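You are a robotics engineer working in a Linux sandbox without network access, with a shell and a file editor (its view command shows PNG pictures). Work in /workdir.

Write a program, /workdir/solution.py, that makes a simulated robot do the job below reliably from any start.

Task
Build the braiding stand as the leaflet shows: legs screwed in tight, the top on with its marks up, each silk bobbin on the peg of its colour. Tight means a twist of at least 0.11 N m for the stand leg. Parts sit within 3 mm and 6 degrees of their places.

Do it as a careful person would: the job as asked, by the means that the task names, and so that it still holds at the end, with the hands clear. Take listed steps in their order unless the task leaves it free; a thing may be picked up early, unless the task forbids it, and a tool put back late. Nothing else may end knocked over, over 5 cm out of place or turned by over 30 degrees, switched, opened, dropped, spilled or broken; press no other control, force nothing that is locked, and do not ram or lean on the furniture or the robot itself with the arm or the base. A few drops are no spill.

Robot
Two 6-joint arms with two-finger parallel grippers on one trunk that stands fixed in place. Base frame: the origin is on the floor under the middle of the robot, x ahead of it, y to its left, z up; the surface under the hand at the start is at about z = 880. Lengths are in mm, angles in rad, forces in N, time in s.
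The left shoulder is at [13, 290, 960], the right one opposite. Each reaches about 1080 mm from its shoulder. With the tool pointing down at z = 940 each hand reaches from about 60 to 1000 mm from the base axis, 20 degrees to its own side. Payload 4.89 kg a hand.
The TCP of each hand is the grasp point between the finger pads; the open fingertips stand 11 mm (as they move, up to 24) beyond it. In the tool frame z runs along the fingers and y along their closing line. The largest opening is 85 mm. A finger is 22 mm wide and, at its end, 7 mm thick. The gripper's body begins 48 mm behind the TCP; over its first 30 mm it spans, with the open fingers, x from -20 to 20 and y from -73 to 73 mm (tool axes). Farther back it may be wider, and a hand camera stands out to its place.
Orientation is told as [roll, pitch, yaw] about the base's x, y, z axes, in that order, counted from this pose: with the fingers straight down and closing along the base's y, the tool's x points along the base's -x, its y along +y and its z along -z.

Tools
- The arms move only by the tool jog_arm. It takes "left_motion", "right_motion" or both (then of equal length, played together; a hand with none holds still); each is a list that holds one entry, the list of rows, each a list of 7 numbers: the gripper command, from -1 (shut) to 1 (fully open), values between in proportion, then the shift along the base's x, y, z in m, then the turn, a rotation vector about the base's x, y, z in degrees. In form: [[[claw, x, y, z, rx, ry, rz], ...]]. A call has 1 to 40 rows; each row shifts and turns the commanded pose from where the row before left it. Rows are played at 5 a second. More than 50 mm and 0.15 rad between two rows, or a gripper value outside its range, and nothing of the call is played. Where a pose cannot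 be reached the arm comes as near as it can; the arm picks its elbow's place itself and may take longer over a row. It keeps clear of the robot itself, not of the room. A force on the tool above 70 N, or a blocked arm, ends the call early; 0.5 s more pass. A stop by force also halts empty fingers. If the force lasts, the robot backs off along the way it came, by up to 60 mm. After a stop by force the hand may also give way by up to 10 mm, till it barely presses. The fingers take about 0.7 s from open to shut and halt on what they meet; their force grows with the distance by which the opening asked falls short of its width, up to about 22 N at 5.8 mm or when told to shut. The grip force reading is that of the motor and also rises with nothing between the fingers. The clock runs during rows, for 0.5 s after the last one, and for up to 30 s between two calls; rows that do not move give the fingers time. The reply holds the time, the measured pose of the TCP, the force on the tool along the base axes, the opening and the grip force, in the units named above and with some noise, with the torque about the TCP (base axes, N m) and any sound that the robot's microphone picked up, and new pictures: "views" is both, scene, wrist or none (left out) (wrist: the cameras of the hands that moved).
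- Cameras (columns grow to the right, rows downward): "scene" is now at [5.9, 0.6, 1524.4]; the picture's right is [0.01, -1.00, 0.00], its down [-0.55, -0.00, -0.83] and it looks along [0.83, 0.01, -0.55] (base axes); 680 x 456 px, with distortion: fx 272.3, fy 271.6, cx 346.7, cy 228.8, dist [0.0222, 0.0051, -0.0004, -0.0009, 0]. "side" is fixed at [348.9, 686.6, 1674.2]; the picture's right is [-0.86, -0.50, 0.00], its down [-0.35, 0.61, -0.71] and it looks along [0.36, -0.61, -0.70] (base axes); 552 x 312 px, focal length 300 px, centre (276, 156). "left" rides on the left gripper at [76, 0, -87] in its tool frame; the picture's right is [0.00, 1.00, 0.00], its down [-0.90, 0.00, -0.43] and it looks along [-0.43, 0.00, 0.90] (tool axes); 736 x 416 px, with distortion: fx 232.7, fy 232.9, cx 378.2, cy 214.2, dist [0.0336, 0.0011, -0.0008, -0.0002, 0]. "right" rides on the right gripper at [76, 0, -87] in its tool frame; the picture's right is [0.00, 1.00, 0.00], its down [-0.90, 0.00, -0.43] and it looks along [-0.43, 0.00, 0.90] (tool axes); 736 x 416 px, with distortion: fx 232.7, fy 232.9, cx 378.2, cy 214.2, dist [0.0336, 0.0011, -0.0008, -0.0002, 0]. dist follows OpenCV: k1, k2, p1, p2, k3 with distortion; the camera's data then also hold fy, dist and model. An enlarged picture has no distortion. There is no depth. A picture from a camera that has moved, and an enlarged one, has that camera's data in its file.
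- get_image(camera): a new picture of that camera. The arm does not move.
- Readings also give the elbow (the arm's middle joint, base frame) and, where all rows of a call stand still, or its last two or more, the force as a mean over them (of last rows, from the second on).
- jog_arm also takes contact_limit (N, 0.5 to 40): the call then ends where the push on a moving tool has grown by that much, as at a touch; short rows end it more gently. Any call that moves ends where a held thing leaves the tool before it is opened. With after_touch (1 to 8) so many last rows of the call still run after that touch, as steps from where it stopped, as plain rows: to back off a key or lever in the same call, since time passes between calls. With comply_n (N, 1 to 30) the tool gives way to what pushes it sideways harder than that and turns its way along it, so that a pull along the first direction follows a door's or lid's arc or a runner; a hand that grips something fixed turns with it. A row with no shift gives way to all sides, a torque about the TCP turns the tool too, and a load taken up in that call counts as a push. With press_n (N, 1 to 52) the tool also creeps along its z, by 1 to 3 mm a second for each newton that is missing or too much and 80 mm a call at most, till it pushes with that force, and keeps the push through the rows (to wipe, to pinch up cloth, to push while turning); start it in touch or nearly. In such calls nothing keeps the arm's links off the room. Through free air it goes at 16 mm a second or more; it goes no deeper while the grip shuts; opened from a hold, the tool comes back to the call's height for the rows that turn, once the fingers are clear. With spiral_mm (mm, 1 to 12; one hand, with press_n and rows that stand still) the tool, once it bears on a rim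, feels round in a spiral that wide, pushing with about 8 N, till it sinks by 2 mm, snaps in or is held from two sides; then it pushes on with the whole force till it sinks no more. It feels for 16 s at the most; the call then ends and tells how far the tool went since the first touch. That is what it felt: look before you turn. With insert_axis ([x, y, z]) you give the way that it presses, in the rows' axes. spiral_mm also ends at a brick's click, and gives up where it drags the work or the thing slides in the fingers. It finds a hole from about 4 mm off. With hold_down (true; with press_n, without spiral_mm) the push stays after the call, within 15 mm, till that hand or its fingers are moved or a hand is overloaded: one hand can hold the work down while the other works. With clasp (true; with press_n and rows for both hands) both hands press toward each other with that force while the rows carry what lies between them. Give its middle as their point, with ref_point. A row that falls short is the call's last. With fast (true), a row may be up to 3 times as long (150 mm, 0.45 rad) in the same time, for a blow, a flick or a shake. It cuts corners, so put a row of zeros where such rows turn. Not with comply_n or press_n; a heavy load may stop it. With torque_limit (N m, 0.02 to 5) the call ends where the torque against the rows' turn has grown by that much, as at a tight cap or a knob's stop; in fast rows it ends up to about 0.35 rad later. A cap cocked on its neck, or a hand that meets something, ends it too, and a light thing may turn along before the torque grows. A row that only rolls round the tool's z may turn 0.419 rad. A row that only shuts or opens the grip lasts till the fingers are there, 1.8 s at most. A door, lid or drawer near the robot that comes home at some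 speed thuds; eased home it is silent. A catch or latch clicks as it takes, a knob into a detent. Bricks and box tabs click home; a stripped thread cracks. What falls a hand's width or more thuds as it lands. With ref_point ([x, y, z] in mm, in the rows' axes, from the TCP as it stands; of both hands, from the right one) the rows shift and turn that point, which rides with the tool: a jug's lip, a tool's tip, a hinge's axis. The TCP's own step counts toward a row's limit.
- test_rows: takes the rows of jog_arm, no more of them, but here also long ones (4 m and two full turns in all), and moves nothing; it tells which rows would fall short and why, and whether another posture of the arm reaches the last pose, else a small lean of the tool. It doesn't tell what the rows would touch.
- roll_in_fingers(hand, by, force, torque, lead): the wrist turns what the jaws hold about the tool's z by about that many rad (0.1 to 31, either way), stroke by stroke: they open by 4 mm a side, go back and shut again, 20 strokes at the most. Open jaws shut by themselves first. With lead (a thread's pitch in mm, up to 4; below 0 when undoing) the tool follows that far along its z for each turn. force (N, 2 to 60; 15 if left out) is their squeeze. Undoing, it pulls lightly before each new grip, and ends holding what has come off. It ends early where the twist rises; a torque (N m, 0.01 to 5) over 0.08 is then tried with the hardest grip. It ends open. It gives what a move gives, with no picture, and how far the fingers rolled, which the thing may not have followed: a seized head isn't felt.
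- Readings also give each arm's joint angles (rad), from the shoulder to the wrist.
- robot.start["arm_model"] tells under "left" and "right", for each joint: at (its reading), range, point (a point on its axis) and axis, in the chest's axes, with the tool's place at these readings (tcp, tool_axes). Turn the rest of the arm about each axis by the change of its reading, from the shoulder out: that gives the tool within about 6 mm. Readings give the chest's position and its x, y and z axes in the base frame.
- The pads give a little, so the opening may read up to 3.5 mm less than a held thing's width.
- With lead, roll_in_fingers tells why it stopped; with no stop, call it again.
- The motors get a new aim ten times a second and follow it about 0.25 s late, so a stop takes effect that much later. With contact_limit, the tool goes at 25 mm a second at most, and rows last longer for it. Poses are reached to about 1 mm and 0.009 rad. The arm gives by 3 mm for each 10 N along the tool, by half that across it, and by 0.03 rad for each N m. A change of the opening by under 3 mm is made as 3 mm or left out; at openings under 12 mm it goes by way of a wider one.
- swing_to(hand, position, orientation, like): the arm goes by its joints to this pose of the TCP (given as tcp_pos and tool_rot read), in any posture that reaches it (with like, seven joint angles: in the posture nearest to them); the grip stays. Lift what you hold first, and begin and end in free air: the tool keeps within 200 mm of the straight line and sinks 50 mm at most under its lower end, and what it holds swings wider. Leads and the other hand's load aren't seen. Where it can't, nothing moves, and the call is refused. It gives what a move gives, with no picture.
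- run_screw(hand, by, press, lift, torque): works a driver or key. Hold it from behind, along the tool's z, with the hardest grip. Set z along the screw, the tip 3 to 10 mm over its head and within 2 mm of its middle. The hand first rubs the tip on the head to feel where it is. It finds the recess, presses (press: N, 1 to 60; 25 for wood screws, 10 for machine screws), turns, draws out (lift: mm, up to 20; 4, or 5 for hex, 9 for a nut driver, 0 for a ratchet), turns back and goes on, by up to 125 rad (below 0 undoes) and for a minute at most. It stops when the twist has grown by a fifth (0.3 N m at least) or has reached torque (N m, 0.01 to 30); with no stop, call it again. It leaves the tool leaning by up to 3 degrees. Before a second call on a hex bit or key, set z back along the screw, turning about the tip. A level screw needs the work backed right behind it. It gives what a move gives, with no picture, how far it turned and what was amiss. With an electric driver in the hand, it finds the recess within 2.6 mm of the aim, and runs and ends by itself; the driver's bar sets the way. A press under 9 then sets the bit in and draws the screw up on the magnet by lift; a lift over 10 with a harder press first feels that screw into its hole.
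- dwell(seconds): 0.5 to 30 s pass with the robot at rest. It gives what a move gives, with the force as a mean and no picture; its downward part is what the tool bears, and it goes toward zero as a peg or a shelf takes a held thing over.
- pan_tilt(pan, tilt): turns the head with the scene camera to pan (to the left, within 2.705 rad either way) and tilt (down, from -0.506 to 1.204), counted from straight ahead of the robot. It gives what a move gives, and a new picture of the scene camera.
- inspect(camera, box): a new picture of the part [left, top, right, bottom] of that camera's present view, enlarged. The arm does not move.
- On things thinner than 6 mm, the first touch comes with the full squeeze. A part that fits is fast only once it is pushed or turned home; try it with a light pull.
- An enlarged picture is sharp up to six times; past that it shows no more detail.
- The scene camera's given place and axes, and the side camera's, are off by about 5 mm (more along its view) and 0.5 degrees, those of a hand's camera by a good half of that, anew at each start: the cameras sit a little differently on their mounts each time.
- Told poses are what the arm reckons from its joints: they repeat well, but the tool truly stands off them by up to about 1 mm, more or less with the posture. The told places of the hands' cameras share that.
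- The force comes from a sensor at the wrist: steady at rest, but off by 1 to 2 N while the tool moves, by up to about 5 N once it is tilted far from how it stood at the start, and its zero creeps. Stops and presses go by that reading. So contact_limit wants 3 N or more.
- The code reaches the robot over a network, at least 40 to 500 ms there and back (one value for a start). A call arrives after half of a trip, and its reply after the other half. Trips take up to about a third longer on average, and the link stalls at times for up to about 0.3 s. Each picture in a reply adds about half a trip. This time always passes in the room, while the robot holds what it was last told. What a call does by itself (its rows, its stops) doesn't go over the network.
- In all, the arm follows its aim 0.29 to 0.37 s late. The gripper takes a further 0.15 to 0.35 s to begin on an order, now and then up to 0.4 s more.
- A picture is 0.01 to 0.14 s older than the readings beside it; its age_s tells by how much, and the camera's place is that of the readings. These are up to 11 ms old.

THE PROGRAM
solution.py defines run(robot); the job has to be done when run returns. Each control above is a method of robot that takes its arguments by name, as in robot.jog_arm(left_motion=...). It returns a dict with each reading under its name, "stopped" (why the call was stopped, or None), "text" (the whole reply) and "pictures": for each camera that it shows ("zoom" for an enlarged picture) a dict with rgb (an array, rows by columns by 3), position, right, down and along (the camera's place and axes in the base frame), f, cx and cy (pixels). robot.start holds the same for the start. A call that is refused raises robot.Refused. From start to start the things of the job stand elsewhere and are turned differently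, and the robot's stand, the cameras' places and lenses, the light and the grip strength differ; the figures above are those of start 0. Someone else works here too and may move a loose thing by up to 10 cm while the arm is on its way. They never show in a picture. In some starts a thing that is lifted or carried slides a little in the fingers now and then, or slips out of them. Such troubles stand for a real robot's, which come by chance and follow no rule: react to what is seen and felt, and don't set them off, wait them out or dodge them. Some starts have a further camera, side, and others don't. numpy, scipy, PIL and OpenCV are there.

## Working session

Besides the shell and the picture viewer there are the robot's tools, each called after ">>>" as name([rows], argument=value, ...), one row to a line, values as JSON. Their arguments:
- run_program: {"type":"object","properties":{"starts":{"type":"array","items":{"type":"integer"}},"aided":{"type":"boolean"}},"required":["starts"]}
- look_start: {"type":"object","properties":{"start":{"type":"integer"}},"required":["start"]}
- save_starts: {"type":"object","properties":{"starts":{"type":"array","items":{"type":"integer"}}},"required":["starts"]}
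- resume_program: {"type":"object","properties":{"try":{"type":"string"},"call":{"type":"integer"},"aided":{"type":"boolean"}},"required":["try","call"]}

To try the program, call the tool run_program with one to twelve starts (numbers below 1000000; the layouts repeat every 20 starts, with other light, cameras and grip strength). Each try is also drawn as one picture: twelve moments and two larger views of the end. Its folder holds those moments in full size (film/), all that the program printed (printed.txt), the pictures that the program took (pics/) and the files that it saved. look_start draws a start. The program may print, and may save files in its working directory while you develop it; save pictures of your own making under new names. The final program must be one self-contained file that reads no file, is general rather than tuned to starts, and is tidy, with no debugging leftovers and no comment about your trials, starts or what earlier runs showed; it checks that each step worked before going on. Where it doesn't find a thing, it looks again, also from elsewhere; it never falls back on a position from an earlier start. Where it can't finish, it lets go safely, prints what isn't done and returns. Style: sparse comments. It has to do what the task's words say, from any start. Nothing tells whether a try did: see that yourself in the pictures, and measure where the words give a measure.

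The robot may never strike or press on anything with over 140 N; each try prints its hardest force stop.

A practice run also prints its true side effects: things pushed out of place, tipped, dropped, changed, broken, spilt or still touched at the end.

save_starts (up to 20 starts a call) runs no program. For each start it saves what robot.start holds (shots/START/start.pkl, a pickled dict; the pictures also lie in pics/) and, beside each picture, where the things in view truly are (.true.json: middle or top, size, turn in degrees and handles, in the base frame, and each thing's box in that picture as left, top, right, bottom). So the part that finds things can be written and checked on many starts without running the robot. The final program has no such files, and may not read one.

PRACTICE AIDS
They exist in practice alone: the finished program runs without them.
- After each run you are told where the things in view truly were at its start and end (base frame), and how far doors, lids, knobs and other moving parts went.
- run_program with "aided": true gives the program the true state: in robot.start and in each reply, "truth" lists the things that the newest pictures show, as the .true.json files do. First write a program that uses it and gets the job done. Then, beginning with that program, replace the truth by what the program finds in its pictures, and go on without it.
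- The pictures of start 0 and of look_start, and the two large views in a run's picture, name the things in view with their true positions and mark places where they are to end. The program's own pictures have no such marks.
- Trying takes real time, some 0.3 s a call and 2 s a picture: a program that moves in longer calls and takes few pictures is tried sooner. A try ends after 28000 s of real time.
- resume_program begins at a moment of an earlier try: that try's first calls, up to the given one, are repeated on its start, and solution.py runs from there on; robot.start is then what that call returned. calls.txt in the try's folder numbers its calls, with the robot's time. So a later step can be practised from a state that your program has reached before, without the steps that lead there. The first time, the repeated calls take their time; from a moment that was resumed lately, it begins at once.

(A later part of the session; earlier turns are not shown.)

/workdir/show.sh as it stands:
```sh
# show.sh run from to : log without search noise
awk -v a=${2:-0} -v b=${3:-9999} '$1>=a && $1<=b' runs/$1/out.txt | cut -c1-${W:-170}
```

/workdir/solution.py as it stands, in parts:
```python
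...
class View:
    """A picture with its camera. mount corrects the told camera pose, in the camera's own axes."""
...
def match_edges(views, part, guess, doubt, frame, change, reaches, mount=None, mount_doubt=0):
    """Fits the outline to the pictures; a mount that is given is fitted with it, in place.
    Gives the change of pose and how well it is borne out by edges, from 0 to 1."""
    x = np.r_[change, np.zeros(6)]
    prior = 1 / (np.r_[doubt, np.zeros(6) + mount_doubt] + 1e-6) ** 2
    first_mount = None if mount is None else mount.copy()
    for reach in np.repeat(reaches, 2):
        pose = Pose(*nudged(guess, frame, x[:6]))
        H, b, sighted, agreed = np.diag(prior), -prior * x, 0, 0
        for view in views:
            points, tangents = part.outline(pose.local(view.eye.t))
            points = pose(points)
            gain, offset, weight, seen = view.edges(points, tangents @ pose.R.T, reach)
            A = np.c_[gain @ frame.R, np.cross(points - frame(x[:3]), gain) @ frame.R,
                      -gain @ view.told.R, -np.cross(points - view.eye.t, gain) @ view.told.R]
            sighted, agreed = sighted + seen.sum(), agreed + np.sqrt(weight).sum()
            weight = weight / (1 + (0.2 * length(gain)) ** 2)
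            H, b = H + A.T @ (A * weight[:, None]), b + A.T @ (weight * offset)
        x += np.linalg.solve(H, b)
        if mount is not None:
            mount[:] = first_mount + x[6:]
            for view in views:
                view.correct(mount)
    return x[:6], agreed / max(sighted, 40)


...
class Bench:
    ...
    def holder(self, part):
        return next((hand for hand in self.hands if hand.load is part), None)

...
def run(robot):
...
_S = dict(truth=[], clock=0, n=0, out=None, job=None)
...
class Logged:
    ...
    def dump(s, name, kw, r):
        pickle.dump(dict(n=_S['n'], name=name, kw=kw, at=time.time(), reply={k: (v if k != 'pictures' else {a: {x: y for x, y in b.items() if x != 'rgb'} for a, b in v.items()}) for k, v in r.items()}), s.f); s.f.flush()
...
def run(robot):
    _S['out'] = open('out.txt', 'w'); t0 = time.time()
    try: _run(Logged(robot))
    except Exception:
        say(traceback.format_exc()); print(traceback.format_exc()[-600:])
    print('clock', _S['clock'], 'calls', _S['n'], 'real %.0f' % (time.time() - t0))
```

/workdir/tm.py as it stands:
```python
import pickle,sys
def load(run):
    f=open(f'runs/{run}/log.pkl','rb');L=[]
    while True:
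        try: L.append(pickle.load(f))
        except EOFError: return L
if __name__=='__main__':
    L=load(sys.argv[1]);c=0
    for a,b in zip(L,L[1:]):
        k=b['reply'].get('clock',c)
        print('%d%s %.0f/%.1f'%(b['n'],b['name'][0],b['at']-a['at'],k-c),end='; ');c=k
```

```bash
cd /workdir; ls runs/010_start5/pics | grep png | head -20 | tr '\n' ' '; sh show.sh 010_start2 13 40 | grep -v jog | awk '!($3=="locate" && $0 ~ / 0\.[0-3][0-9] moved/)' | head -40; sh show.sh 010_start12 13 36 | grep -v jog | awk '!($3=="locate" && $0 ~ / 0\.[0-3][0-9] moved/)' | tail -22; cat mont.py
```

```text
000_left.png 000_right.png 000_scene.png 000_side.png 004_scene.png 005_scene.png 006_zoom.png 007_zoom.png 008_zoom.png 011_zoom.png 013_zoom.png 016_zoom.png 020_zoom.png 022_zoom.png 025_zoom.png 027_zoom.png 030_zoom.png 033_zoom.png 036_zoom.png 037_zoom.png   13   23.8       locate base 0.94 moved 3.8 [604.9 164.6 912.1] tilt 0.0 yaw -0.3 ERR [ 2.9 -0.4 -4.9] (tilt 0 yaw -90.0)
  13   23.8       locate base 0.96 moved 6.3 [601.5 165.9 911.3] tilt 0.0 yaw -0.3 ERR [-0.5  0.9 -5.7] (tilt 0 yaw -90.0)
  13   23.8       locate base 0.96 moved 4.6 [604.2 165.1 911.4] tilt 0.0 yaw -0.3 ERR [ 2.2  0.1 -5.6] (tilt 0 yaw -90.0)
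  13   23.8    mount [ 1.14  0.31 -4.06 -0.01  0.04 -0.25] [602.5 165.4 915.3] tilt 0.0 yaw -0.0 ERR [ 0.5  0.4 -1.7] (tilt 0 yaw -90.0)
  13   23.8   CALIBRATE right
  20   41.2       locate base 0.91 moved 0.9 [601.7 165.4 915.8] tilt 0.0 yaw 0.2 ERR [-0.3  0.4 -1.2] (tilt 0 yaw -90.0)
  20   41.2       locate base 0.93 moved 1.6 [601.9 164.1 915.9] tilt 0.0 yaw 0.1 ERR [-0.1 -0.9 -1.1] (tilt 0 yaw -90.0)
  20   41.2       locate base 0.92 moved 1.2 [601.7 166.2 915.8] tilt 0.0 yaw 0.2 ERR [-0.3  1.2 -1.2] (tilt 0 yaw -90.0)
  20   41.2    mount [-2.25  2.08 -1.15  0.08  0.25  0.41] [602.3 165.1 917.8] tilt 0.0 yaw -0.2 ERR [0.3 0.1 0.8] (tilt 0 yaw -90.0)
  20   41.2       locate board 0.72 moved 1.3 [669.9 169.6 892.7] tilt 0.0 yaw -0.1
  20   41.2       locate leaflet 0.78 moved 3.5 [831.5  21.9 881.4] tilt 0.0 yaw -0.2
  20   41.2       locate top 0.96 moved 1.6 [703.8 487.  900.2] tilt 0.0 yaw 36.4 ERR [ 2.8  1.  -0.8] (tilt 0 yaw 127.0)
  20   41.2       locate red bobbin 0.94 moved 1.4 [572.2 -42.7 913.3] tilt 0.0 yaw -0.0 ERR [-0.8  0.3  1.3] (tilt 0 yaw -151.0)
  20   41.2       locate blue bobbin 0.87 moved 2.6 [697.7 -81.  913.5] tilt 0.0 yaw -0.0 ERR [-1.3  0.   1.5] (tilt 0 yaw -127.0)
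  20   41.2       locate yellow bobbin 0.91 moved 1.2 [723.6  91.8 913.2] tilt 0.0 yaw 0.0 ERR [-0.4 -0.2  1.2] (tilt 0 yaw -140.0)
  20   41.2       locate green bobbin 0.88 moved 1.0 [847.9 266.6 898.7] tilt 89.8 yaw -1.9 ERR [-1.1 -0.4  1.7] (tilt 90 yaw 83.0)
  20   41.2 FIT_LEG [-37.  37.   0.]
  20   41.2   PICK leg
  21   45.3   SIGHT right leg
  22   45.3       locate leg 0.54 moved 11.4 [771.4 -26.1 998.4] tilt 0.5 yaw -0.1 ERR [ 1.4 -1.1 10.4] (tilt 0 yaw -90.0)
  23   46.4   SIGHT right leg
  24   46.4       locate leg 0.56 moved 1.2 [770.6 -25.4 998.9] tilt 0.4 yaw -0.1 ERR [ 0.6 -0.4 10.9] (tilt 0 yaw -90.0)
  26   50.9       locate leg 0.58 moved 5.1 [766.6 -22.5 998.1] tilt 1.8 yaw -0.1 ERR [-3.4  2.5 10.1] (tilt 0 yaw -90.0)
  26   50.9 NOTE the leg has moved
  26   50.9   RETREAT
  27   52.8 FIT_LEG [-37.  37.   0.]
  27   52.8   PICK leg
  28   53.7   SIGHT right leg
  29   53.7       locate leg 0.73 moved 9.7 [770.3 -25.  989.4] tilt 0.2 yaw -0.1 ERR [0.3 0.  1.4] (tilt 0 yaw -90.0)
  30   55.0   SIGHT right leg
  31   55.0       locate leg 0.74 moved 0.5 [770.6 -25.2 989.1] tilt 0.1 yaw -0.1 ERR [ 0.6 -0.2  1.1] (tilt 0 yaw -90.0)
  33   59.5       locate leg 0.77 moved 0.4 [770.4 -24.8 988.8] tilt 0.1 yaw -0.1 ERR [0.4 0.2 0.8] (tilt 0 yaw -90.0)
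  34   61.4    picked right lean 0 grip [ -0.32   0.52 125.39]
  35   62.8   SIGHT_LOAD right
  36   62.8       locate leg 0.72 moved 0.9 [ 770.   -25.3 1018.3] tilt 0.7 yaw -0.0 ERR [-0.  -0.3  1.3] (tilt 0 yaw -90.0)
  36   62.8    grip [ -0.29   0.04 124.99] [ 0.01 -0.   -1.  ]
  36   62.8   SET_DOWN right base
  37   66.2   SIGHT_LOAD right
  38   66.2       locate leg 0.87 moved 0.3 [ 565.2  202.2 1030.4] tilt 0.9 yaw 74.8 ERR [0.2 0.2 0.4] (tilt 0 yaw -15.0)
  38   66.2    grip [ -0.18  -0.04 125.22] [ 0. -0. -1.]
  20   45.6 FIT_LEG [-37.  37.   0.]
  20   45.6   PICK leg
  21   50.3   SIGHT right leg
  22   50.3       locate leg 0.72 moved 0.9 [ 719.9 -175.4  987.5] tilt 0.0 yaw -0.2 ERR [-0.1 -0.4 -0.5] (tilt 0 yaw -90.0)
  24   55.8       locate leg 0.70 moved 0.4 [ 720.  -175.6  987.2] tilt 0.1 yaw -0.2 ERR [ 0.  -0.6 -0.8] (tilt 0 yaw -90.0)
  25   58.4    picked right lean 1 grip [ -0.68  -1.19 124.61]
  26   60.2   SIGHT_LOAD right
  27   60.2       locate leg 0.55 moved 4.4 [ 719.  -173.6 1014.1] tilt 1.7 yaw -0.2 ERR [-1.   2.4 26.1] (tilt 0 yaw -89.0)
  27   60.2    grip [  3.74  -2.14 128.05] [-0.02  0.03 -1.  ]
  27   60.2   SET_DOWN right base
  28   64.6   SIGHT_LOAD right
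  29   64.6       locate leg 0.52 moved 6.9 [ 517.9   53.2 1023.4] tilt 3.1 yaw 74.7 ERR [-4.1 -0.8 19.4] (tilt 5 yaw -14.0)
  30   64.6       locate leg 0.70 moved 27.8 [ 519.1   53.5 1002.2] tilt 2.9 yaw 74.8 ERR [-2.9 -0.5 -1.8] (tilt 5 yaw -14.0)
  30   64.6    grip [ -3.07  -0.27 155.63] [ 0.02 -0.   -1.  ]
  31   64.6   SIGHT_BASE right
  31   64.6       locate base 0.86 moved 0.2 [552.   14.6 916.3] tilt 0.0 yaw -0.2 ERR [ 0.  -0.4 -0.7] (tilt 0 yaw -90.0)
  32   68.7   SIGHT_LOAD right
  33   68.7       locate leg 0.87 moved 3.0 [ 518.3   51.6 1027.2] tilt 2.1 yaw 74.9 ERR [ 0.3 -0.4 -0.8] (tilt 2 yaw -14.0)
  33   68.7    grip [ -9.29  -0.9  154.84] [ 0.06  0.   -1.  ]
  34   68.7   SIGHT_BASE right
  34   68.7       locate base 0.90 moved 0.5 [552.1  14.2 916.5] tilt 0.0 yaw -0.2 ERR [ 0.1 -0.8 -0.5] (tilt 0 yaw -90.0)
  35   73.2   SCREW right leg [-37.  37.   0.]
import sys
from PIL import Image, ImageDraw
out=sys.argv[1]; cols=int(sys.argv[2]); fs=sys.argv[3:]
sc=1.0
if fs[0].replace('.','').isdigit(): sc=float(fs[0]); fs=fs[1:]
ims=[Image.open(f).convert('RGB') for f in fs]
ims=[i.resize((int(i.width*sc),int(i.height*sc)),Image.LANCZOS) for i in ims]
w=max(i.width for i in ims); h=max(i.height for i in ims)
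W=Image.new('RGB',(w*cols,h*((len(ims)+cols-1)//cols)))
d=ImageDraw.Draw(W)
for k,i in enumerate(ims):
    W.paste(i,((k%cols)*w,(k//cols)*h)); d.text(((k%cols)*w+3,(k//cols)*h+3),'/'.join(fs[k].replace('/pics','').split('/')[-2:]),fill=(255,255,0),stroke_width=1,stroke_fill=(0,0,0))
W.save(out)
```

```bash
cd /workdir; cat > replay.py <<'E'
# replays a try with its own solution.py and stores every refit/seek with its views and the truth
import sys,os,glob,pickle,importlib.util,copy,numpy as np
from PIL import Image
from tm import load
class Done(BaseException): pass
class Replay:
    class Refused(Exception): pass
    def __init__(s,run):
        s.L=load(run);s.k=0;s.dir=f'/workdir/runs/{run}/pics/'
        s.files=sorted(glob.glob(s.dir+'*.png'));s.start=s.fill(s.L[0]['reply'])
    def fill(s,r):
        r=dict(r);P={}
        for name,p in r.get('pictures',{}).items():
            f=next(f for f in s.files if f.endswith('_'+name+'.png'));s.files.remove(f)
            P[name]=dict(p,rgb=np.array(Image.open(f).convert('RGB')),file=f)
        r['pictures']=P;return r
    def __getattr__(s,name):
        def call(**kw):
            s.k+=1
            if s.k>=len(s.L): raise Done()
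            l=s.L[s.k];assert l['name']==name,(s.k,name,l['name'])
            if 'refused' in l['reply']: raise s.Refused(l['reply']['refused'])
            return s.fill(l['reply'])
        return call
def module(run):
    sp=importlib.util.spec_from_file_location('old',f'/workdir/runs/{run}/solution.py');m=importlib.util.module_from_spec(sp);sp.loader.exec_module(m);return m
def tup(p): return None if p is None else (p.t.copy(),p.R.copy())
def main(run):
    m=module(run);cases=[];robot=Replay(run)
    init=m.View.__init__
    def vi(s,picture,mount): init(s,picture,mount);s.pic={k:v for k,v in picture.items() if k!='rgb'}
    m.View.__init__=vi
    def vw(v): return dict(pic=v.pic,eye=tup(v.eye),clear=np.packbits(v.clear>0.5))
    def hook(name):
        f=getattr(m.Job,name)
        def g(self,part,views,*a,**k):
            parts=[self.base,self.board,self.leaflet,*self.loose];h=self.holder(part)
            c=dict(run=run,n=m._S['n'],kind=name,caller=sys._getframe(1).f_code.co_name,index=parts.index(part),name=part.name,poses=[tup(p.pose) for p in parts],views=[vw(v) for v in views],truth=m._S['truth'],hand=tup(h.pose) if h else None)
            if c['caller']=='<genexpr>': c['caller']=sys._getframe(2).f_code.co_name
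            r=f(self,part,views,*a,**k);c['result']=tup(part.pose) if r else None;cases.append(c);return r
        setattr(m.Job,name,g)
    hook('refit');hook('seek')
    os.makedirs(f'/tmp/rp_{run}',exist_ok=True);os.chdir(f'/tmp/rp_{run}')
    try: m.run(robot)
    except Done: pass
    os.chdir('/workdir');os.makedirs('cases',exist_ok=True);pickle.dump(cases,open(f'cases/{run}.pkl','wb'));print(run,len(cases),robot.k,len(robot.L))
if __name__=='__main__':
    for r in sys.argv[1:]: main(r)
E
time (python3 replay.py 010_start0 010_start2 2>&1 | grep -v '^ ' | tail -4 & python3 replay.py 010_start5 010_start12 2>&1 | grep -v '^ '| tail -4; wait); ls cases; cat t6.py | head -40
```

```text
RuntimeError: too many troubles

clock 372.8 calls 175 real 16
010_start2 51 175 176
RuntimeError: too many troubles

clock 390.3 calls 152 real 15
010_start12 43 152 153
010_start0.pkl
010_start12.pkl
010_start2.pkl
010_start5.pkl
from data import *
from main import *
import time
def draw(v,part,pose,im=None):
    im=np.clip(v.image,0,255).astype(np.uint8) if im is None else im
    P,T=part.outline(pose.local(v.eye.t))
    for u in v.project(pose(P)): cv2.circle(im,tuple(np.round(u*16).astype(int).tolist()),12,(255,255,255),-1,cv2.LINE_AA,4)
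    return im
LIE=turn(Y*np.pi/2)
if __name__=='__main__':
  for run in RUNS:
    sh=shots(run);B=base_of(sh);t0=time.time()
    full=View(sh[0].pic,np.zeros(6));tiles=[View(s.pic,np.zeros(6)) for s in sh[1:4]]
    def best(part,views,rests,step,sp,count=2):
        c=[locate(v,part,p,sp) for v in views for p in detect(v,part,rests,step,count)]
        c.sort(key=lambda x:-x[1]);p=c[0][0]
        o=[x[1] for x in c if length(x[0].t-p.t)>25]
        return p,c[0][1],max(o+[0])
    p,q,q2=best(Base(),[full],[(turn(Z*a),916) for a in circle(24)],14,spread(10,2,0,.15))
    print(run,'base',p.t-B,'%.1f q %.2f %.2f t %.1f'%(np.degrees(p.yaw),q,q2,time.time()-t0),end='')
    p,q=max((locate(v,Base(),p,spread(5,2,0,.05)) for v in tiles),key=lambda x:x[1]);d=p.t-B;print(' ->',d,'%.2f'%q);t0=time.time()
    bp,q=locate(full,Board(),p@Pose([50,30,-24]),spread(60,2,0,.08));print('   board',bp.t-B-d-[68,0,-24],'%.1f q %.2f'%(np.degrees(bp.yaw),q),end='')
    lp,q=locate(full,Leaflet(),bp@Pose([170,-100,-12]),np.array([20,60,1,0,0,.05]));print(' leaflet',lp.t-B-d-[232,-143,-36],'%.1f q %.2f t %.1f'%(np.degrees(lp.yaw),q,time.time()-t0));t0=time.time()
    t=sh[0].tr('round stand top')[0]
    p,q,q2=best(Top(),tiles,[(np.eye(3),901+d[2])],10,spread(6,2,0,.5));print('   top',p.t-d-t['centre']-Z*9,'%.1f q %.2f %.2f t %.1f'%(wrap(np.degrees(p.yaw)-t['yaw'],90),q,q2,time.time()-t0));t0=time.time()
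    print('   bob',end=' ')
    for c in SILKS:
        p,q,q2=best(Bobbin(c),tiles,[(np.eye(3),912+d[2])]+[(turn(Z*a)@LIE,905+d[2]) for a in circle(12)[:6]],8,spread(5,5,.1,.2))
        t=min(sh[0].tr('silk bobbin'),key=lambda t:length(t['centre']-p.t))
        print(np.round(p.t-d-t['centre']).astype(int),'%d/%d %.2f %.2f'%(np.degrees(p.tilt),t['tilt'],q,q2),end=' | ')
    print('t %.1f'%(time.time()-t0));print('   legs',end=' ')
    for s in Board.slots:
        p,q=max((locate(v,Leg(),bp@Pose(s),spread(6,2)) for v in tiles),key=lambda x:x[1]);print(np.round(p.t-d-B-[68,0,-24]-s).astype(int),'%.2f'%q,end=' | ')
    print()
real	0m45.883s
user	1m14.941s
sys	0m0.631s
```

```bash
cd /workdir; ls; wc -l src/*.py; cat build.sh mkdev.sh; cat devtail.py
```

```text
__pycache__
build.sh
cases
cols.pkl
data.py
dev.py
devtail.py
lib0.py
main.py
mkdev.sh
mont.py
mounts.pkl
mounts2.pkl
pics
replay.py
runs
shots
show.sh
sim.py
solution.py
src
start0
t1.py
t10.py
t11.py
t12.py
t13.py
t14.py
t15.py
t16.py
t17.py
t18.py
t19.py
t2.py
t3.py
t4.py
t5.py
t6.py
t7.py
t8.py
t9.py
t_core.py
tm.py
v
   85 src/a_geo.py
  287 src/b_parts.py
  237 src/c_vision.py
  170 src/d_arm.py
   84 src/e_hand.py
  248 src/f_bench.py
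  351 src/g_job.py
 1462 total
cat src/[a-z]_*.py > main.py
sh build.sh; cat main.py devtail.py > solution.py


# ================================================================ development logging
import pickle, time, sys, traceback
np.set_printoptions(precision=2, suppress=True, linewidth=200)
LIMIT = 3
_S = dict(truth=[], clock=0, n=0, out=None, job=None)
def say(*a):
    print('%4d %6.1f' % (_S['n'], _S['clock']), *a, file=_S['out'] or sys.stdout, flush=True)
class Logged:
    def __init__(s, robot):
        s.robot = robot; s.start = robot.start; s.Refused = robot.Refused; s.f = open('log.pkl', 'wb')
        s.dump('start', {}, robot.start)
    def dump(s, name, kw, r):
        pickle.dump(dict(n=_S['n'], name=name, kw=kw, at=time.time(), reply={k: (v if k != 'pictures' else {a: {x: y for x, y in b.items() if x != 'rgb'} for a, b in v.items()}) for k, v in r.items()}), s.f); s.f.flush()
    def __getattr__(s, name):
        def call(**kw):
            _S['n'] += 1
            try: r = getattr(s.robot, name)(**kw)
            except s.Refused as e:
                say('REFUSED', name, e); s.dump(name, kw, dict(refused=str(e))); raise
            s.dump(name, kw, r); seen(name, kw, r)
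            return r
        return call
def seen(name, kw, r):
    _S['clock'] = r.get('clock', _S['clock'])
    t = r.get('truth')
    if t: _S['truth'] = t['things'] if isinstance(t, dict) else t
    if name == 'jog_arm':
        h = 'left' if 'left_motion' in kw else 'right'
        ex = [l for l in r['text'].split('\n') if l and not l.startswith(('left_', 'right_', 'chest', 'head', 'clock', 'left j', 'right j', 'stopped'))]
        say('    jog', h[0], len(kw[h + '_motion'][0]), np.array(r[h + '_tcp_pos']), 'q%.2f' % r[h + '_joint angles'][6], 'F', np.array(r[h + '_force']), 'Tz', r[h + '_torque'][2], 'w', r[h + '_grip_width'], (r['stopped'] or '')[:90], str(ex)[:150] if ex else '')
def err(part, pose):
    name = {Top: 'round stand top', Bobbin: 'silk bobbin', Leg: 'stand leg', Base: 'braiding stand base', Tenons: 'braiding stand base'}.get(type(part))
    c = pose({Leg: Z * 78, Base: Z, Tenons: Z}.get(type(part), part.middle))
    ts = [t for t in _S['truth'] if t['name'] == name]
    s = '%s tilt %.1f yaw %.1f' % (c.round(1), np.degrees(pose.tilt), np.degrees(pose.yaw))
    if ts:
        t = min(ts, key=lambda t: length(t['centre'] - c)); s += ' ERR %s (tilt %s yaw %s)' % ((c - t['centre']).round(1), t['tilt'], t['yaw'])
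    return s
_locate = locate
def locate(views, part, guess, doubt, *a, **k):
    pose, score = _locate(views, part, guess, doubt, *a, **k)
    say('      locate', part.name, '%.2f' % score, 'moved %.1f' % length(pose(part.middle) - guess(part.middle)), err(part, pose))
    return pose, score
def _trace(cls, name):
    f = getattr(cls, name)
    def g(self, *a, **k):
        _S['job'] = self
        if name == 'note':
            _S['notes'] = _S.get('notes', 0) + 1
            if _S['notes'] > LIMIT: say('ABORT', *a); raise RuntimeError('too many troubles')
        say(' ' * (0 if name in ('fit', 'fit_leg', 'survey', 'note') else 2) + name.upper(), *[getattr(x, 'name', x) for x in a if isinstance(x, (Part, Hand, Exception, np.ndarray))])
        r = f(self, *a, **k)
        if name == 'calibrate': say('   mount', a[0].camera.mount * [1, 1, 1, 57.3, 57.3, 57.3], err(self.base, self.base.pose))
        if name == 'pick': say('   picked', r.name, 'lean %.0f' % np.degrees(np.arccos(min(1, -r.pose.axis[2]))), 'grip', r.grip.t)
        if name == 'sight_load': say('   grip', a[0].grip.t, a[0].grip.axis)
        return r
    setattr(cls, name, g)
for _n in 'survey calibrate find sight sight_base sight_load sight_legs pick set_down screw let_go fit fit_leg review retreat put_away note'.split(): _trace(Job, _n)
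_run = run
def run(robot):
    _S['out'] = open('out.txt', 'w'); t0 = time.time()
    try: _run(Logged(robot))
    except Exception:
        say(traceback.format_exc()); print(traceback.format_exc()[-600:])
    print('clock', _S['clock'], 'calls', _S['n'], 'real %.0f' % (time.time() - t0))
```

```bash
cd /workdir; cat src/a_*.py src/b_*.py
```

```text
"""Builds the braiding stand: four legs, the top, then each bobbin on the peg of its colour.

Lengths are in mm and angles in rad, in the robot's base frame.
"""
import copy
import heapq

import cv2
import numpy as np
from scipy.spatial.transform import Rotation

X, Y, Z = np.eye(3)
DOWN = np.diag([-1.0, 1.0, -1.0])


# ---------------------------------------------------------------- geometry

def unit(v):
    return v / np.maximum(np.linalg.norm(v, axis=-1, keepdims=True), 1e-9)


def length(v):
    return np.linalg.norm(v, axis=-1)


def turn(rotvec):
    return Rotation.from_rotvec(rotvec).as_matrix()


def rotvec(R):
    return Rotation.from_matrix(R).as_rotvec()


def swing(a, b):
    """The shortest rotation that takes direction a to direction b."""
    axis = np.cross(a, b)
    return turn(unit(axis) * np.arctan2(length(axis), np.dot(a, b)))


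def heading(angle):
    return np.stack([np.cos(angle), np.sin(angle), np.zeros_like(angle)], -1)


def circle(n):
    return np.arange(n) * 2 * np.pi / n


def wrap(angle, period=2 * np.pi):
    return (angle + period / 2) % period - period / 2


class Pose:
    def __init__(self, t, R=np.eye(3)):
        self.t, self.R = np.zeros(3) + t, np.array(R, float)

    def __call__(self, points):
        return np.asarray(points, float) @ self.R.T + self.t

    def __matmul__(self, other):
        return Pose(self(other.t), self.R @ other.R)

    def __add__(self, shift):
        return Pose(self.t + shift, self.R)

    def inv(self):
        return Pose(-self.R.T @ self.t, self.R.T)

    def local(self, points):
        return (points - self.t) @ self.R

    @property
    def axis(self):
        return self.R[:, 2]

    @property
    def yaw(self):
        return np.arctan2(self.R[1, 0], self.R[0, 0])

    @property
    def tilt(self):
        return np.arccos(np.clip(self.R[2, 2], -1, 1))


def level(t, yaw=0.0):
    return Pose(t, turn(Z * yaw))


# ---------------------------------------------------------------- the parts

# hue and its tolerance in degrees, least and most saturation
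COLOURS = {
    'red': (-1, 11, 0.36, 1.1), 'yellow': (49, 9.5, 0.54, 1.1), 'green': (124, 25, 0.23, 1.1),
    'blue': (221, 14, 0.32, 1.1), 'dark': (23, 7, 0.14, 0.74), 'light': (35.5, 7, 0.2, 0.63),
    'grey': (0, 360, -1, 0.23),
}
CORNERS = np.array([[-1, 1, 0], [1, 1, 0], [1, -1, 0], [-1, -1, 0]], float)
SILKS = ('red', 'blue', 'yellow', 'green')
IS, NOT, AROUND = range(3)


def spiral(n):
    return (np.arange(n) + 0.5) / n, heading(np.arange(n) * 2.39996)


def disc(r0, r1, z, n, centre=0, up=1):
    s, out = spiral(n)
    return out * np.sqrt(r0 ** 2 + s * (r1 ** 2 - r0 ** 2))[:, None] + Z * z + centre, np.tile(Z * up, (n, 1))


def tube(r, z0, z1, n):
    s, out = spiral(n)
    return out * r + Z * (z0 + s * (z1 - z0))[:, None], out


def rim(r, z, gap, n, up=1):
    s, out = spiral(n)
    normals = out * np.sqrt(1 - s ** 2)[:, None] + Z * up * s[:, None]
    return out * r + Z * z + normals * gap, normals


def sheet(half_x, half_y, nx, ny, centre=0):
    points = np.array([[x, y, 0] for x in np.linspace(-half_x, half_x, nx) for y in np.linspace(-half_y, half_y, ny)])
    return points + centre, np.tile(Z, (len(points), 1))


def border(half_x, half_y, nx, ny, centre=0):
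    return join(sheet(half_x, half_y, 2, ny, centre), sheet(half_x, half_y, nx, 2, centre))


def ring(r, z, n, centre=0, facing=None):
    """Points and tangents of a circle; with an eye point, only the arc that faces it."""
    out = heading(circle(n))
    points = out * r + Z * z + centre
    keep = np.ones(n, bool) if facing is None else (unit(facing - points) * out).sum(1) > 0.08
    return points[keep], np.cross(Z, out)[keep]


def line(a, b, n):
    return np.linspace(a, b, n), np.tile(unit(np.subtract(b, a)), (n, 1))


def flanks(eye, r, z0, z1, n):
    aside = np.arccos(min(1, r / max(length(eye[:2]), 1e-6)))
    sides = heading(np.arctan2(eye[1], eye[0]) + np.array([-aside, aside])) * r
    return join(*(line(side + Z * z0, side + Z * z1, n) for side in sides))


def rectangle(half_x, half_y, nx, ny, centre=0, corner=15):
    return join(*(line(s * half_x * X - (half_y - corner) * Y + centre, s * half_x * X + (half_y - corner) * Y + centre, ny)
                  for s in (-1, 1)),
                *(line(s * half_y * Y - (half_x - corner) * X + centre, s * half_y * Y + (half_x - corner) * X + centre, nx)
                  for s in (-1, 1)))


def block(eye, half_x, half_y, height, nx, ny, centre=0):
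    """The silhouette of a block whose upper face lies at centre."""
    points, tangents = rectangle(half_x, half_y, nx, ny, centre, 6)
    outward = np.sign(points - centre) * (X + Y - np.abs(tangents))
    return points - Z * height * (((eye - points) * outward).sum(1, keepdims=True) > 0), tangents


def join(*pieces):
    return tuple(np.concatenate(column) for column in zip(*pieces))


def moved(pose, points, directions):
    return pose(points), directions @ pose.R.T


def balls(points, radius):
    return np.c_[points, np.full(len(points), radius)]


def slant(point, lean, back=0):
    """A tool pose that points at point from back mm away, leaning by so many degrees."""
    R = turn(Y * np.radians(lean)) @ DOWN
    return Pose(point - back * R[:, 2], R)


def lying(tilt, height, n):
    return [(turn(Z * yaw) @ turn(Y * np.radians(tilt)), height) for yaw in circle(n)]


class Grasps:
    """Tool poses in a part's frame with their costs; each is tried all round the part's axis."""

    def __init__(self, opening, width, kinds):
        self.opening, self.width = opening, width
        self.tools = [level(0, yaw) @ tool for tool, _ in kinds for yaw in circle(24)]
        self.t, self.R = np.array([tool.t for tool in self.tools]), np.array([tool.R for tool in self.tools])
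        self.costs = np.repeat([cost for _, cost in kinds], 24)


class Part:
    """skin: what colour shows where. outline: the edges seen from an eye point.
    solids: boxes (centre, three half sizes) and cylinders (centre, radius and half height).
    rests: the ways it can lie, each a rotation and the height of its middle.
    rise: how far above a grasp the hand hovers. hover: how far above its seat the part does."""
    pose = seat = grasp = None
    done = sought = False
    marks = []
    middle = np.zeros(3)
    probes = np.zeros((1, 3))
    balls = np.zeros((0, 4))
    reaches = (4, 2.5, 1.5, 0.8)
    enough, evident = 0.62, 0.68
    ends = (Pose(0),)
    wobble = twisting = 0.0
    last_seen = np.array([650, 80, 900.0])

    @property
    def centre(self):
        return self.pose(self.middle)

    def lose(self):
        if self.pose:
            self.last_seen = self.centre * [1, 1, 0] + Z * 900
        self.pose = self.seat = None
        self.done = False

    def obstacles(self):
        return [(self.pose @ Pose(centre), np.array(half, float)) for centre, half in self.solids]


class Base(Part):
    """Its origin is the middle of its upper face."""
    name, colour, radius = 'base', 'dark', 110
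    thickness = 24
    holes = CORNERS * 37
    pegs = dict(zip(SILKS, CORNERS * [36, 102, 0]))
    skin = [('dark', IS, *join(sheet(64, 66, 4, 4), sheet(66, 122, 2, 7), sheet(6, 124, 2, 7))),
            ('dark', NOT, *border(84, 144, 5, 9)),
            *((colour, IS, *disc(11, 20, 0, 14, peg)) for colour, peg in pegs.items())]
    solids = [([0, 0, -12], [70, 130, 12]), *((peg + Z * 13, [4, 13]) for peg in pegs.values())]
    rests, step, probes = lying(0, 24, 24), 12, CORNERS * 50

    def outline(self, eye):
        return join(rectangle(70, 130, 15, 30), *(ring(4.1, 0.2, 14, hole) for hole in self.holes),
                    *(ring(21, 0.2, 40, peg) for peg in self.pegs.values()))


class Board(Part):
    """Its origin is the middle of its upper face."""
    name, colour, radius = 'board', 'grey', 450
    thickness = 12
    rack = np.array([100.0, -280, 18])
    slots = rack + np.outer([90, 30, -30, -90], Y)
    skin = [('grey', IS, *border(136, 428, 7, 18)), ('grey', NOT, *sheet(3, 420, 2, 18, [-158, 0, -12])),
            ('grey', NOT, *sheet(135, 452, 10, 2)), ('grey', NOT, *sheet(3, 150, 2, 8, [158, 270, 0])),
            ('light', IS, *sheet(15, 108, 2, 8, rack))]
    solids = [([0, 0, -6], [148, 441, 6]), (rack - Z * 9, [22, 115, 9])]
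    reaches = (12, 8, 5, 2.5, 1.2)

    def outline(self, eye):
        return join(block(eye, 147.5, 440.5, 12, 15, 40), block(eye, 22, 115, 18, 4, 20, self.rack),
                    *(ring(4.5, 0, 12, slot) for slot in self.slots))


class Leaflet(Part):
    """A card on an easel; its origin is the middle of its front foot."""
    name, colour, radius = 'leaflet', 'grey', 250
    face = Pose([76.5, 0, 132.5], turn(-Y * np.pi / 3))
    skin = [('grey', IS, *moved(face, *join(sheet(140, 3, 14, 2, Y * 201), sheet(60, 3, 8, 2, [80, -201, 0])))),
            ('grey', IS, *moved(face, *sheet(3, 200, 2, 20, X * 143))),
            ('grey', NOT, *moved(face, *sheet(5, 200, 2, 20, X * 170))),
            ('grey', NOT, *moved(face, *sheet(140, 4, 14, 2, Y * 221))),
            ('grey', NOT, *moved(face, *sheet(70, 4, 10, 2, [70, -221, 0])))]
    reaches = (12, 8, 5, 2.5, 1.2)

    def outline(self, eye):
        return moved(self.face, *rectangle(153, 210, 25, 25))

    def obstacles(self):
        return [(self.pose @ self.face @ Pose(Z * -60), np.array([153, 210, 60.0]))]

    def hides(self, eye, point):
        a, b = (self.pose @ self.face).local(np.array([eye, point]))
        return a[2] > 0 > b[2] and (np.abs(a + (b - a) * a[2] / (a[2] - b[2]))[:2] < [153, 210]).all()


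class Leg(Part):
    """Its origin is the middle of the foot: the stud lies below, the tenon ends 166 above."""
    name, colour, radius = 'leg', 'light', 100
    middle = Z * 80.0
    skin = [('light', IS, *tube(10, 3, 147, 70)),
            ('light', IS, *join(tube(4, 153, 163, 10), tube(11, 135, 149, 16))),
            ('light', AROUND, *tube(16, 10, 150, 110)),
            ('light', AROUND, *join(rim(12, 0, 5, 40, -1), tube(11, 159, 166, 12), rim(5, 166, 5, 16)))]
    solids = [(Z * 75, [12, 75]), (Z * 78, [5, 88])]
    balls = np.r_[balls(np.outer(np.linspace(10, 140, 10), Z), 13), balls([Z * 161, Z * -5], 5)]
    rests = lying(0, 85, 1) + lying(90, 12, 24) + lying(70, 35, 16) + lying(40, 68, 12)
    step, probes, enough = 10, np.outer([-60, 0, 60], Z), 0.52
    in_line = [Grasps(44, 24, [(slant(Z * 125, 0), 0)])]
    grasps = in_line + [Grasps(44, 24, [(slant(Z * 122, side * lean, back), 12) for side in (-1, 1)
                                        for lean, back in ((20, 4), (35, 20), (45, 20), (55, 20))])]
    rise, hover, force = 78, 30, 4
    wobble = 0.02
    loose_height, lead, travel = 5, 1.25 / (2 * np.pi), 8 * np.pi
    screwed = 0.0

    def outline(self, eye):
        pieces = [flanks(eye, 12, 1, 16, 8), flanks(eye, 10.5, 32, 88, 12), flanks(eye, 12, 103, 149, 14),
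                  flanks(eye, 5, 152, 163, 4), ring(12, 0, 40, facing=eye if eye[2] > 0 else None),
                  ring(12, 150, 40, facing=eye if eye[2] < 150 else None)]
        if eye[2] > 190:
            pieces += [ring(5, 164, 16), ring(3, 166, 10)]
        return join(*pieces)


class Top(Part):
    """Its origin is the middle of the marked face."""
    name, colour, radius = 'top', 'dark', 85
    middle = Z * -9.0
    skin = [('dark', IS, *join(disc(33, 44, 0, 20), disc(60, 72, 0, 40))),
            ('dark', NOT, *disc(0, 9, -9, 8)),
            ('dark', AROUND, *join(rim(74, 0, 5, 70), rim(74, -18, 5, 70, -1), tube(79, -18, 0, 30)))]
    marks = [('pale', IS, np.concatenate([heading(circle(4)) * r for r in (55, 58, 61, 67)]), np.tile(Z, (16, 1))),
             ('hole', IS, *join(*(disc(0, 4, 0, 5, hole) for hole in Base.holes)))]
    solids = [(middle, [74, 9])]
    balls = np.r_[balls(heading(circle(28)) * 65 + middle, 9.5), balls(heading(circle(14)) * 42 + middle, 9.5)]
    rests, step, probes = lying(0, 9, 1), 10, heading(circle(4)) * 55
    grasps = [Grasps(72, 55, [(slant([0, side * 46.5, 4.5], 0), 0) for side in (-1, 1)])]
    rise, hover, force = 38, 42, 10
    wobble, twisting = 0.005, 0.02

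    def outline(self, eye):
        return join(ring(74, 0, 72), ring(21.9, 0, 30), ring(74, -18, 72, facing=eye),
                    *(ring(5.4, 0, 16, hole) for hole in Base.holes))


class Bobbin(Part):
    radius = 32
    solids = [([0, 0, 0], [18, 20])]
    balls = np.r_[balls([heading(a) * 11 + Z * z for a in circle(8) for z in (-13, 13)], 7), balls([[0, 0, 0]], 18)]
    rests, step = lying(0, 20, 1) + lying(90, 18, 12)[:6], 8
    ends = (Pose(0), Pose(0, turn(X * np.pi)))
    by_side = [(end @ slant(Z, lean, 12), abs(lean + 15) / 25)
               for end in ends for lean in (-55, -45, -33, -22, -12, 0, 12, 22, 33, 45, 55)]
    by_side += [(end @ slant(Z * 10, lean, 14), 9) for end in ends for lean in (-55, -45, -33, 33, 45, 55)]
    by_ends = [(Pose(0, turn(X * side * np.pi / 2)) @ slant(0 * Z, 0, back), back / 3)
               for side in (-1, 1) for back in (10, 20)]
    grasps = [Grasps(54, 36, by_side), Grasps(45, 36, [(tool, cost + 3) for tool, cost in by_side]),
              Grasps(54, 40, by_ends)]
    rise, hover, force = 50, 48, 10
    wobble = 0.01

    def __init__(self, colour):
        self.name, self.colour = colour + ' bobbin', colour
        self.skin = [(colour, IS, *tube(18, -11, 11, 60)),
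                     ('light', IS, *join(tube(18, 14, 19, 20), tube(18, -19, -14, 20),
                                         disc(7, 17, 20, 16), disc(7, 17, -20, 16, up=-1))),
                     (colour + ' light', AROUND, *join(tube(22, -20, 20, 50), rim(18, 20, 4, 40), rim(18, -20, 4, 40, -1)))]

    def outline(self, eye):
        pieces = [flanks(eye, 18, -18, 18, 10), ring(18, 12.5, 40, facing=eye), ring(18, -12.5, 40, facing=eye)]
        for end in (-1, 1):
            if eye[2] * end > 20 + 0.15 * length(eye):
                pieces += [ring(17.9, 20 * end, 40), ring(5.4, 20 * end, 16)]
            else:
                pieces.append(ring(17.9, 20 * end, 40, facing=eye))
        return join(*pieces)


class Tenons(Part):
    """The upper ends of the four legs, in the frame of the base."""
    name, radius = 'legs', 0
    middle = Z * 155.0
    skin = [('light', IS, *join(*(moved(Pose(hole), *tube(4, 153, 163, 12)) for hole in Base.holes)))]

    def outline(self, eye):
        return join(*(moved(Pose(hole), *join(ring(12, 150, 30), ring(5, 164, 14), ring(3, 166, 10),
                                              flanks(eye - hole, 5, 152, 163, 4))) for hole in Base.holes))
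```

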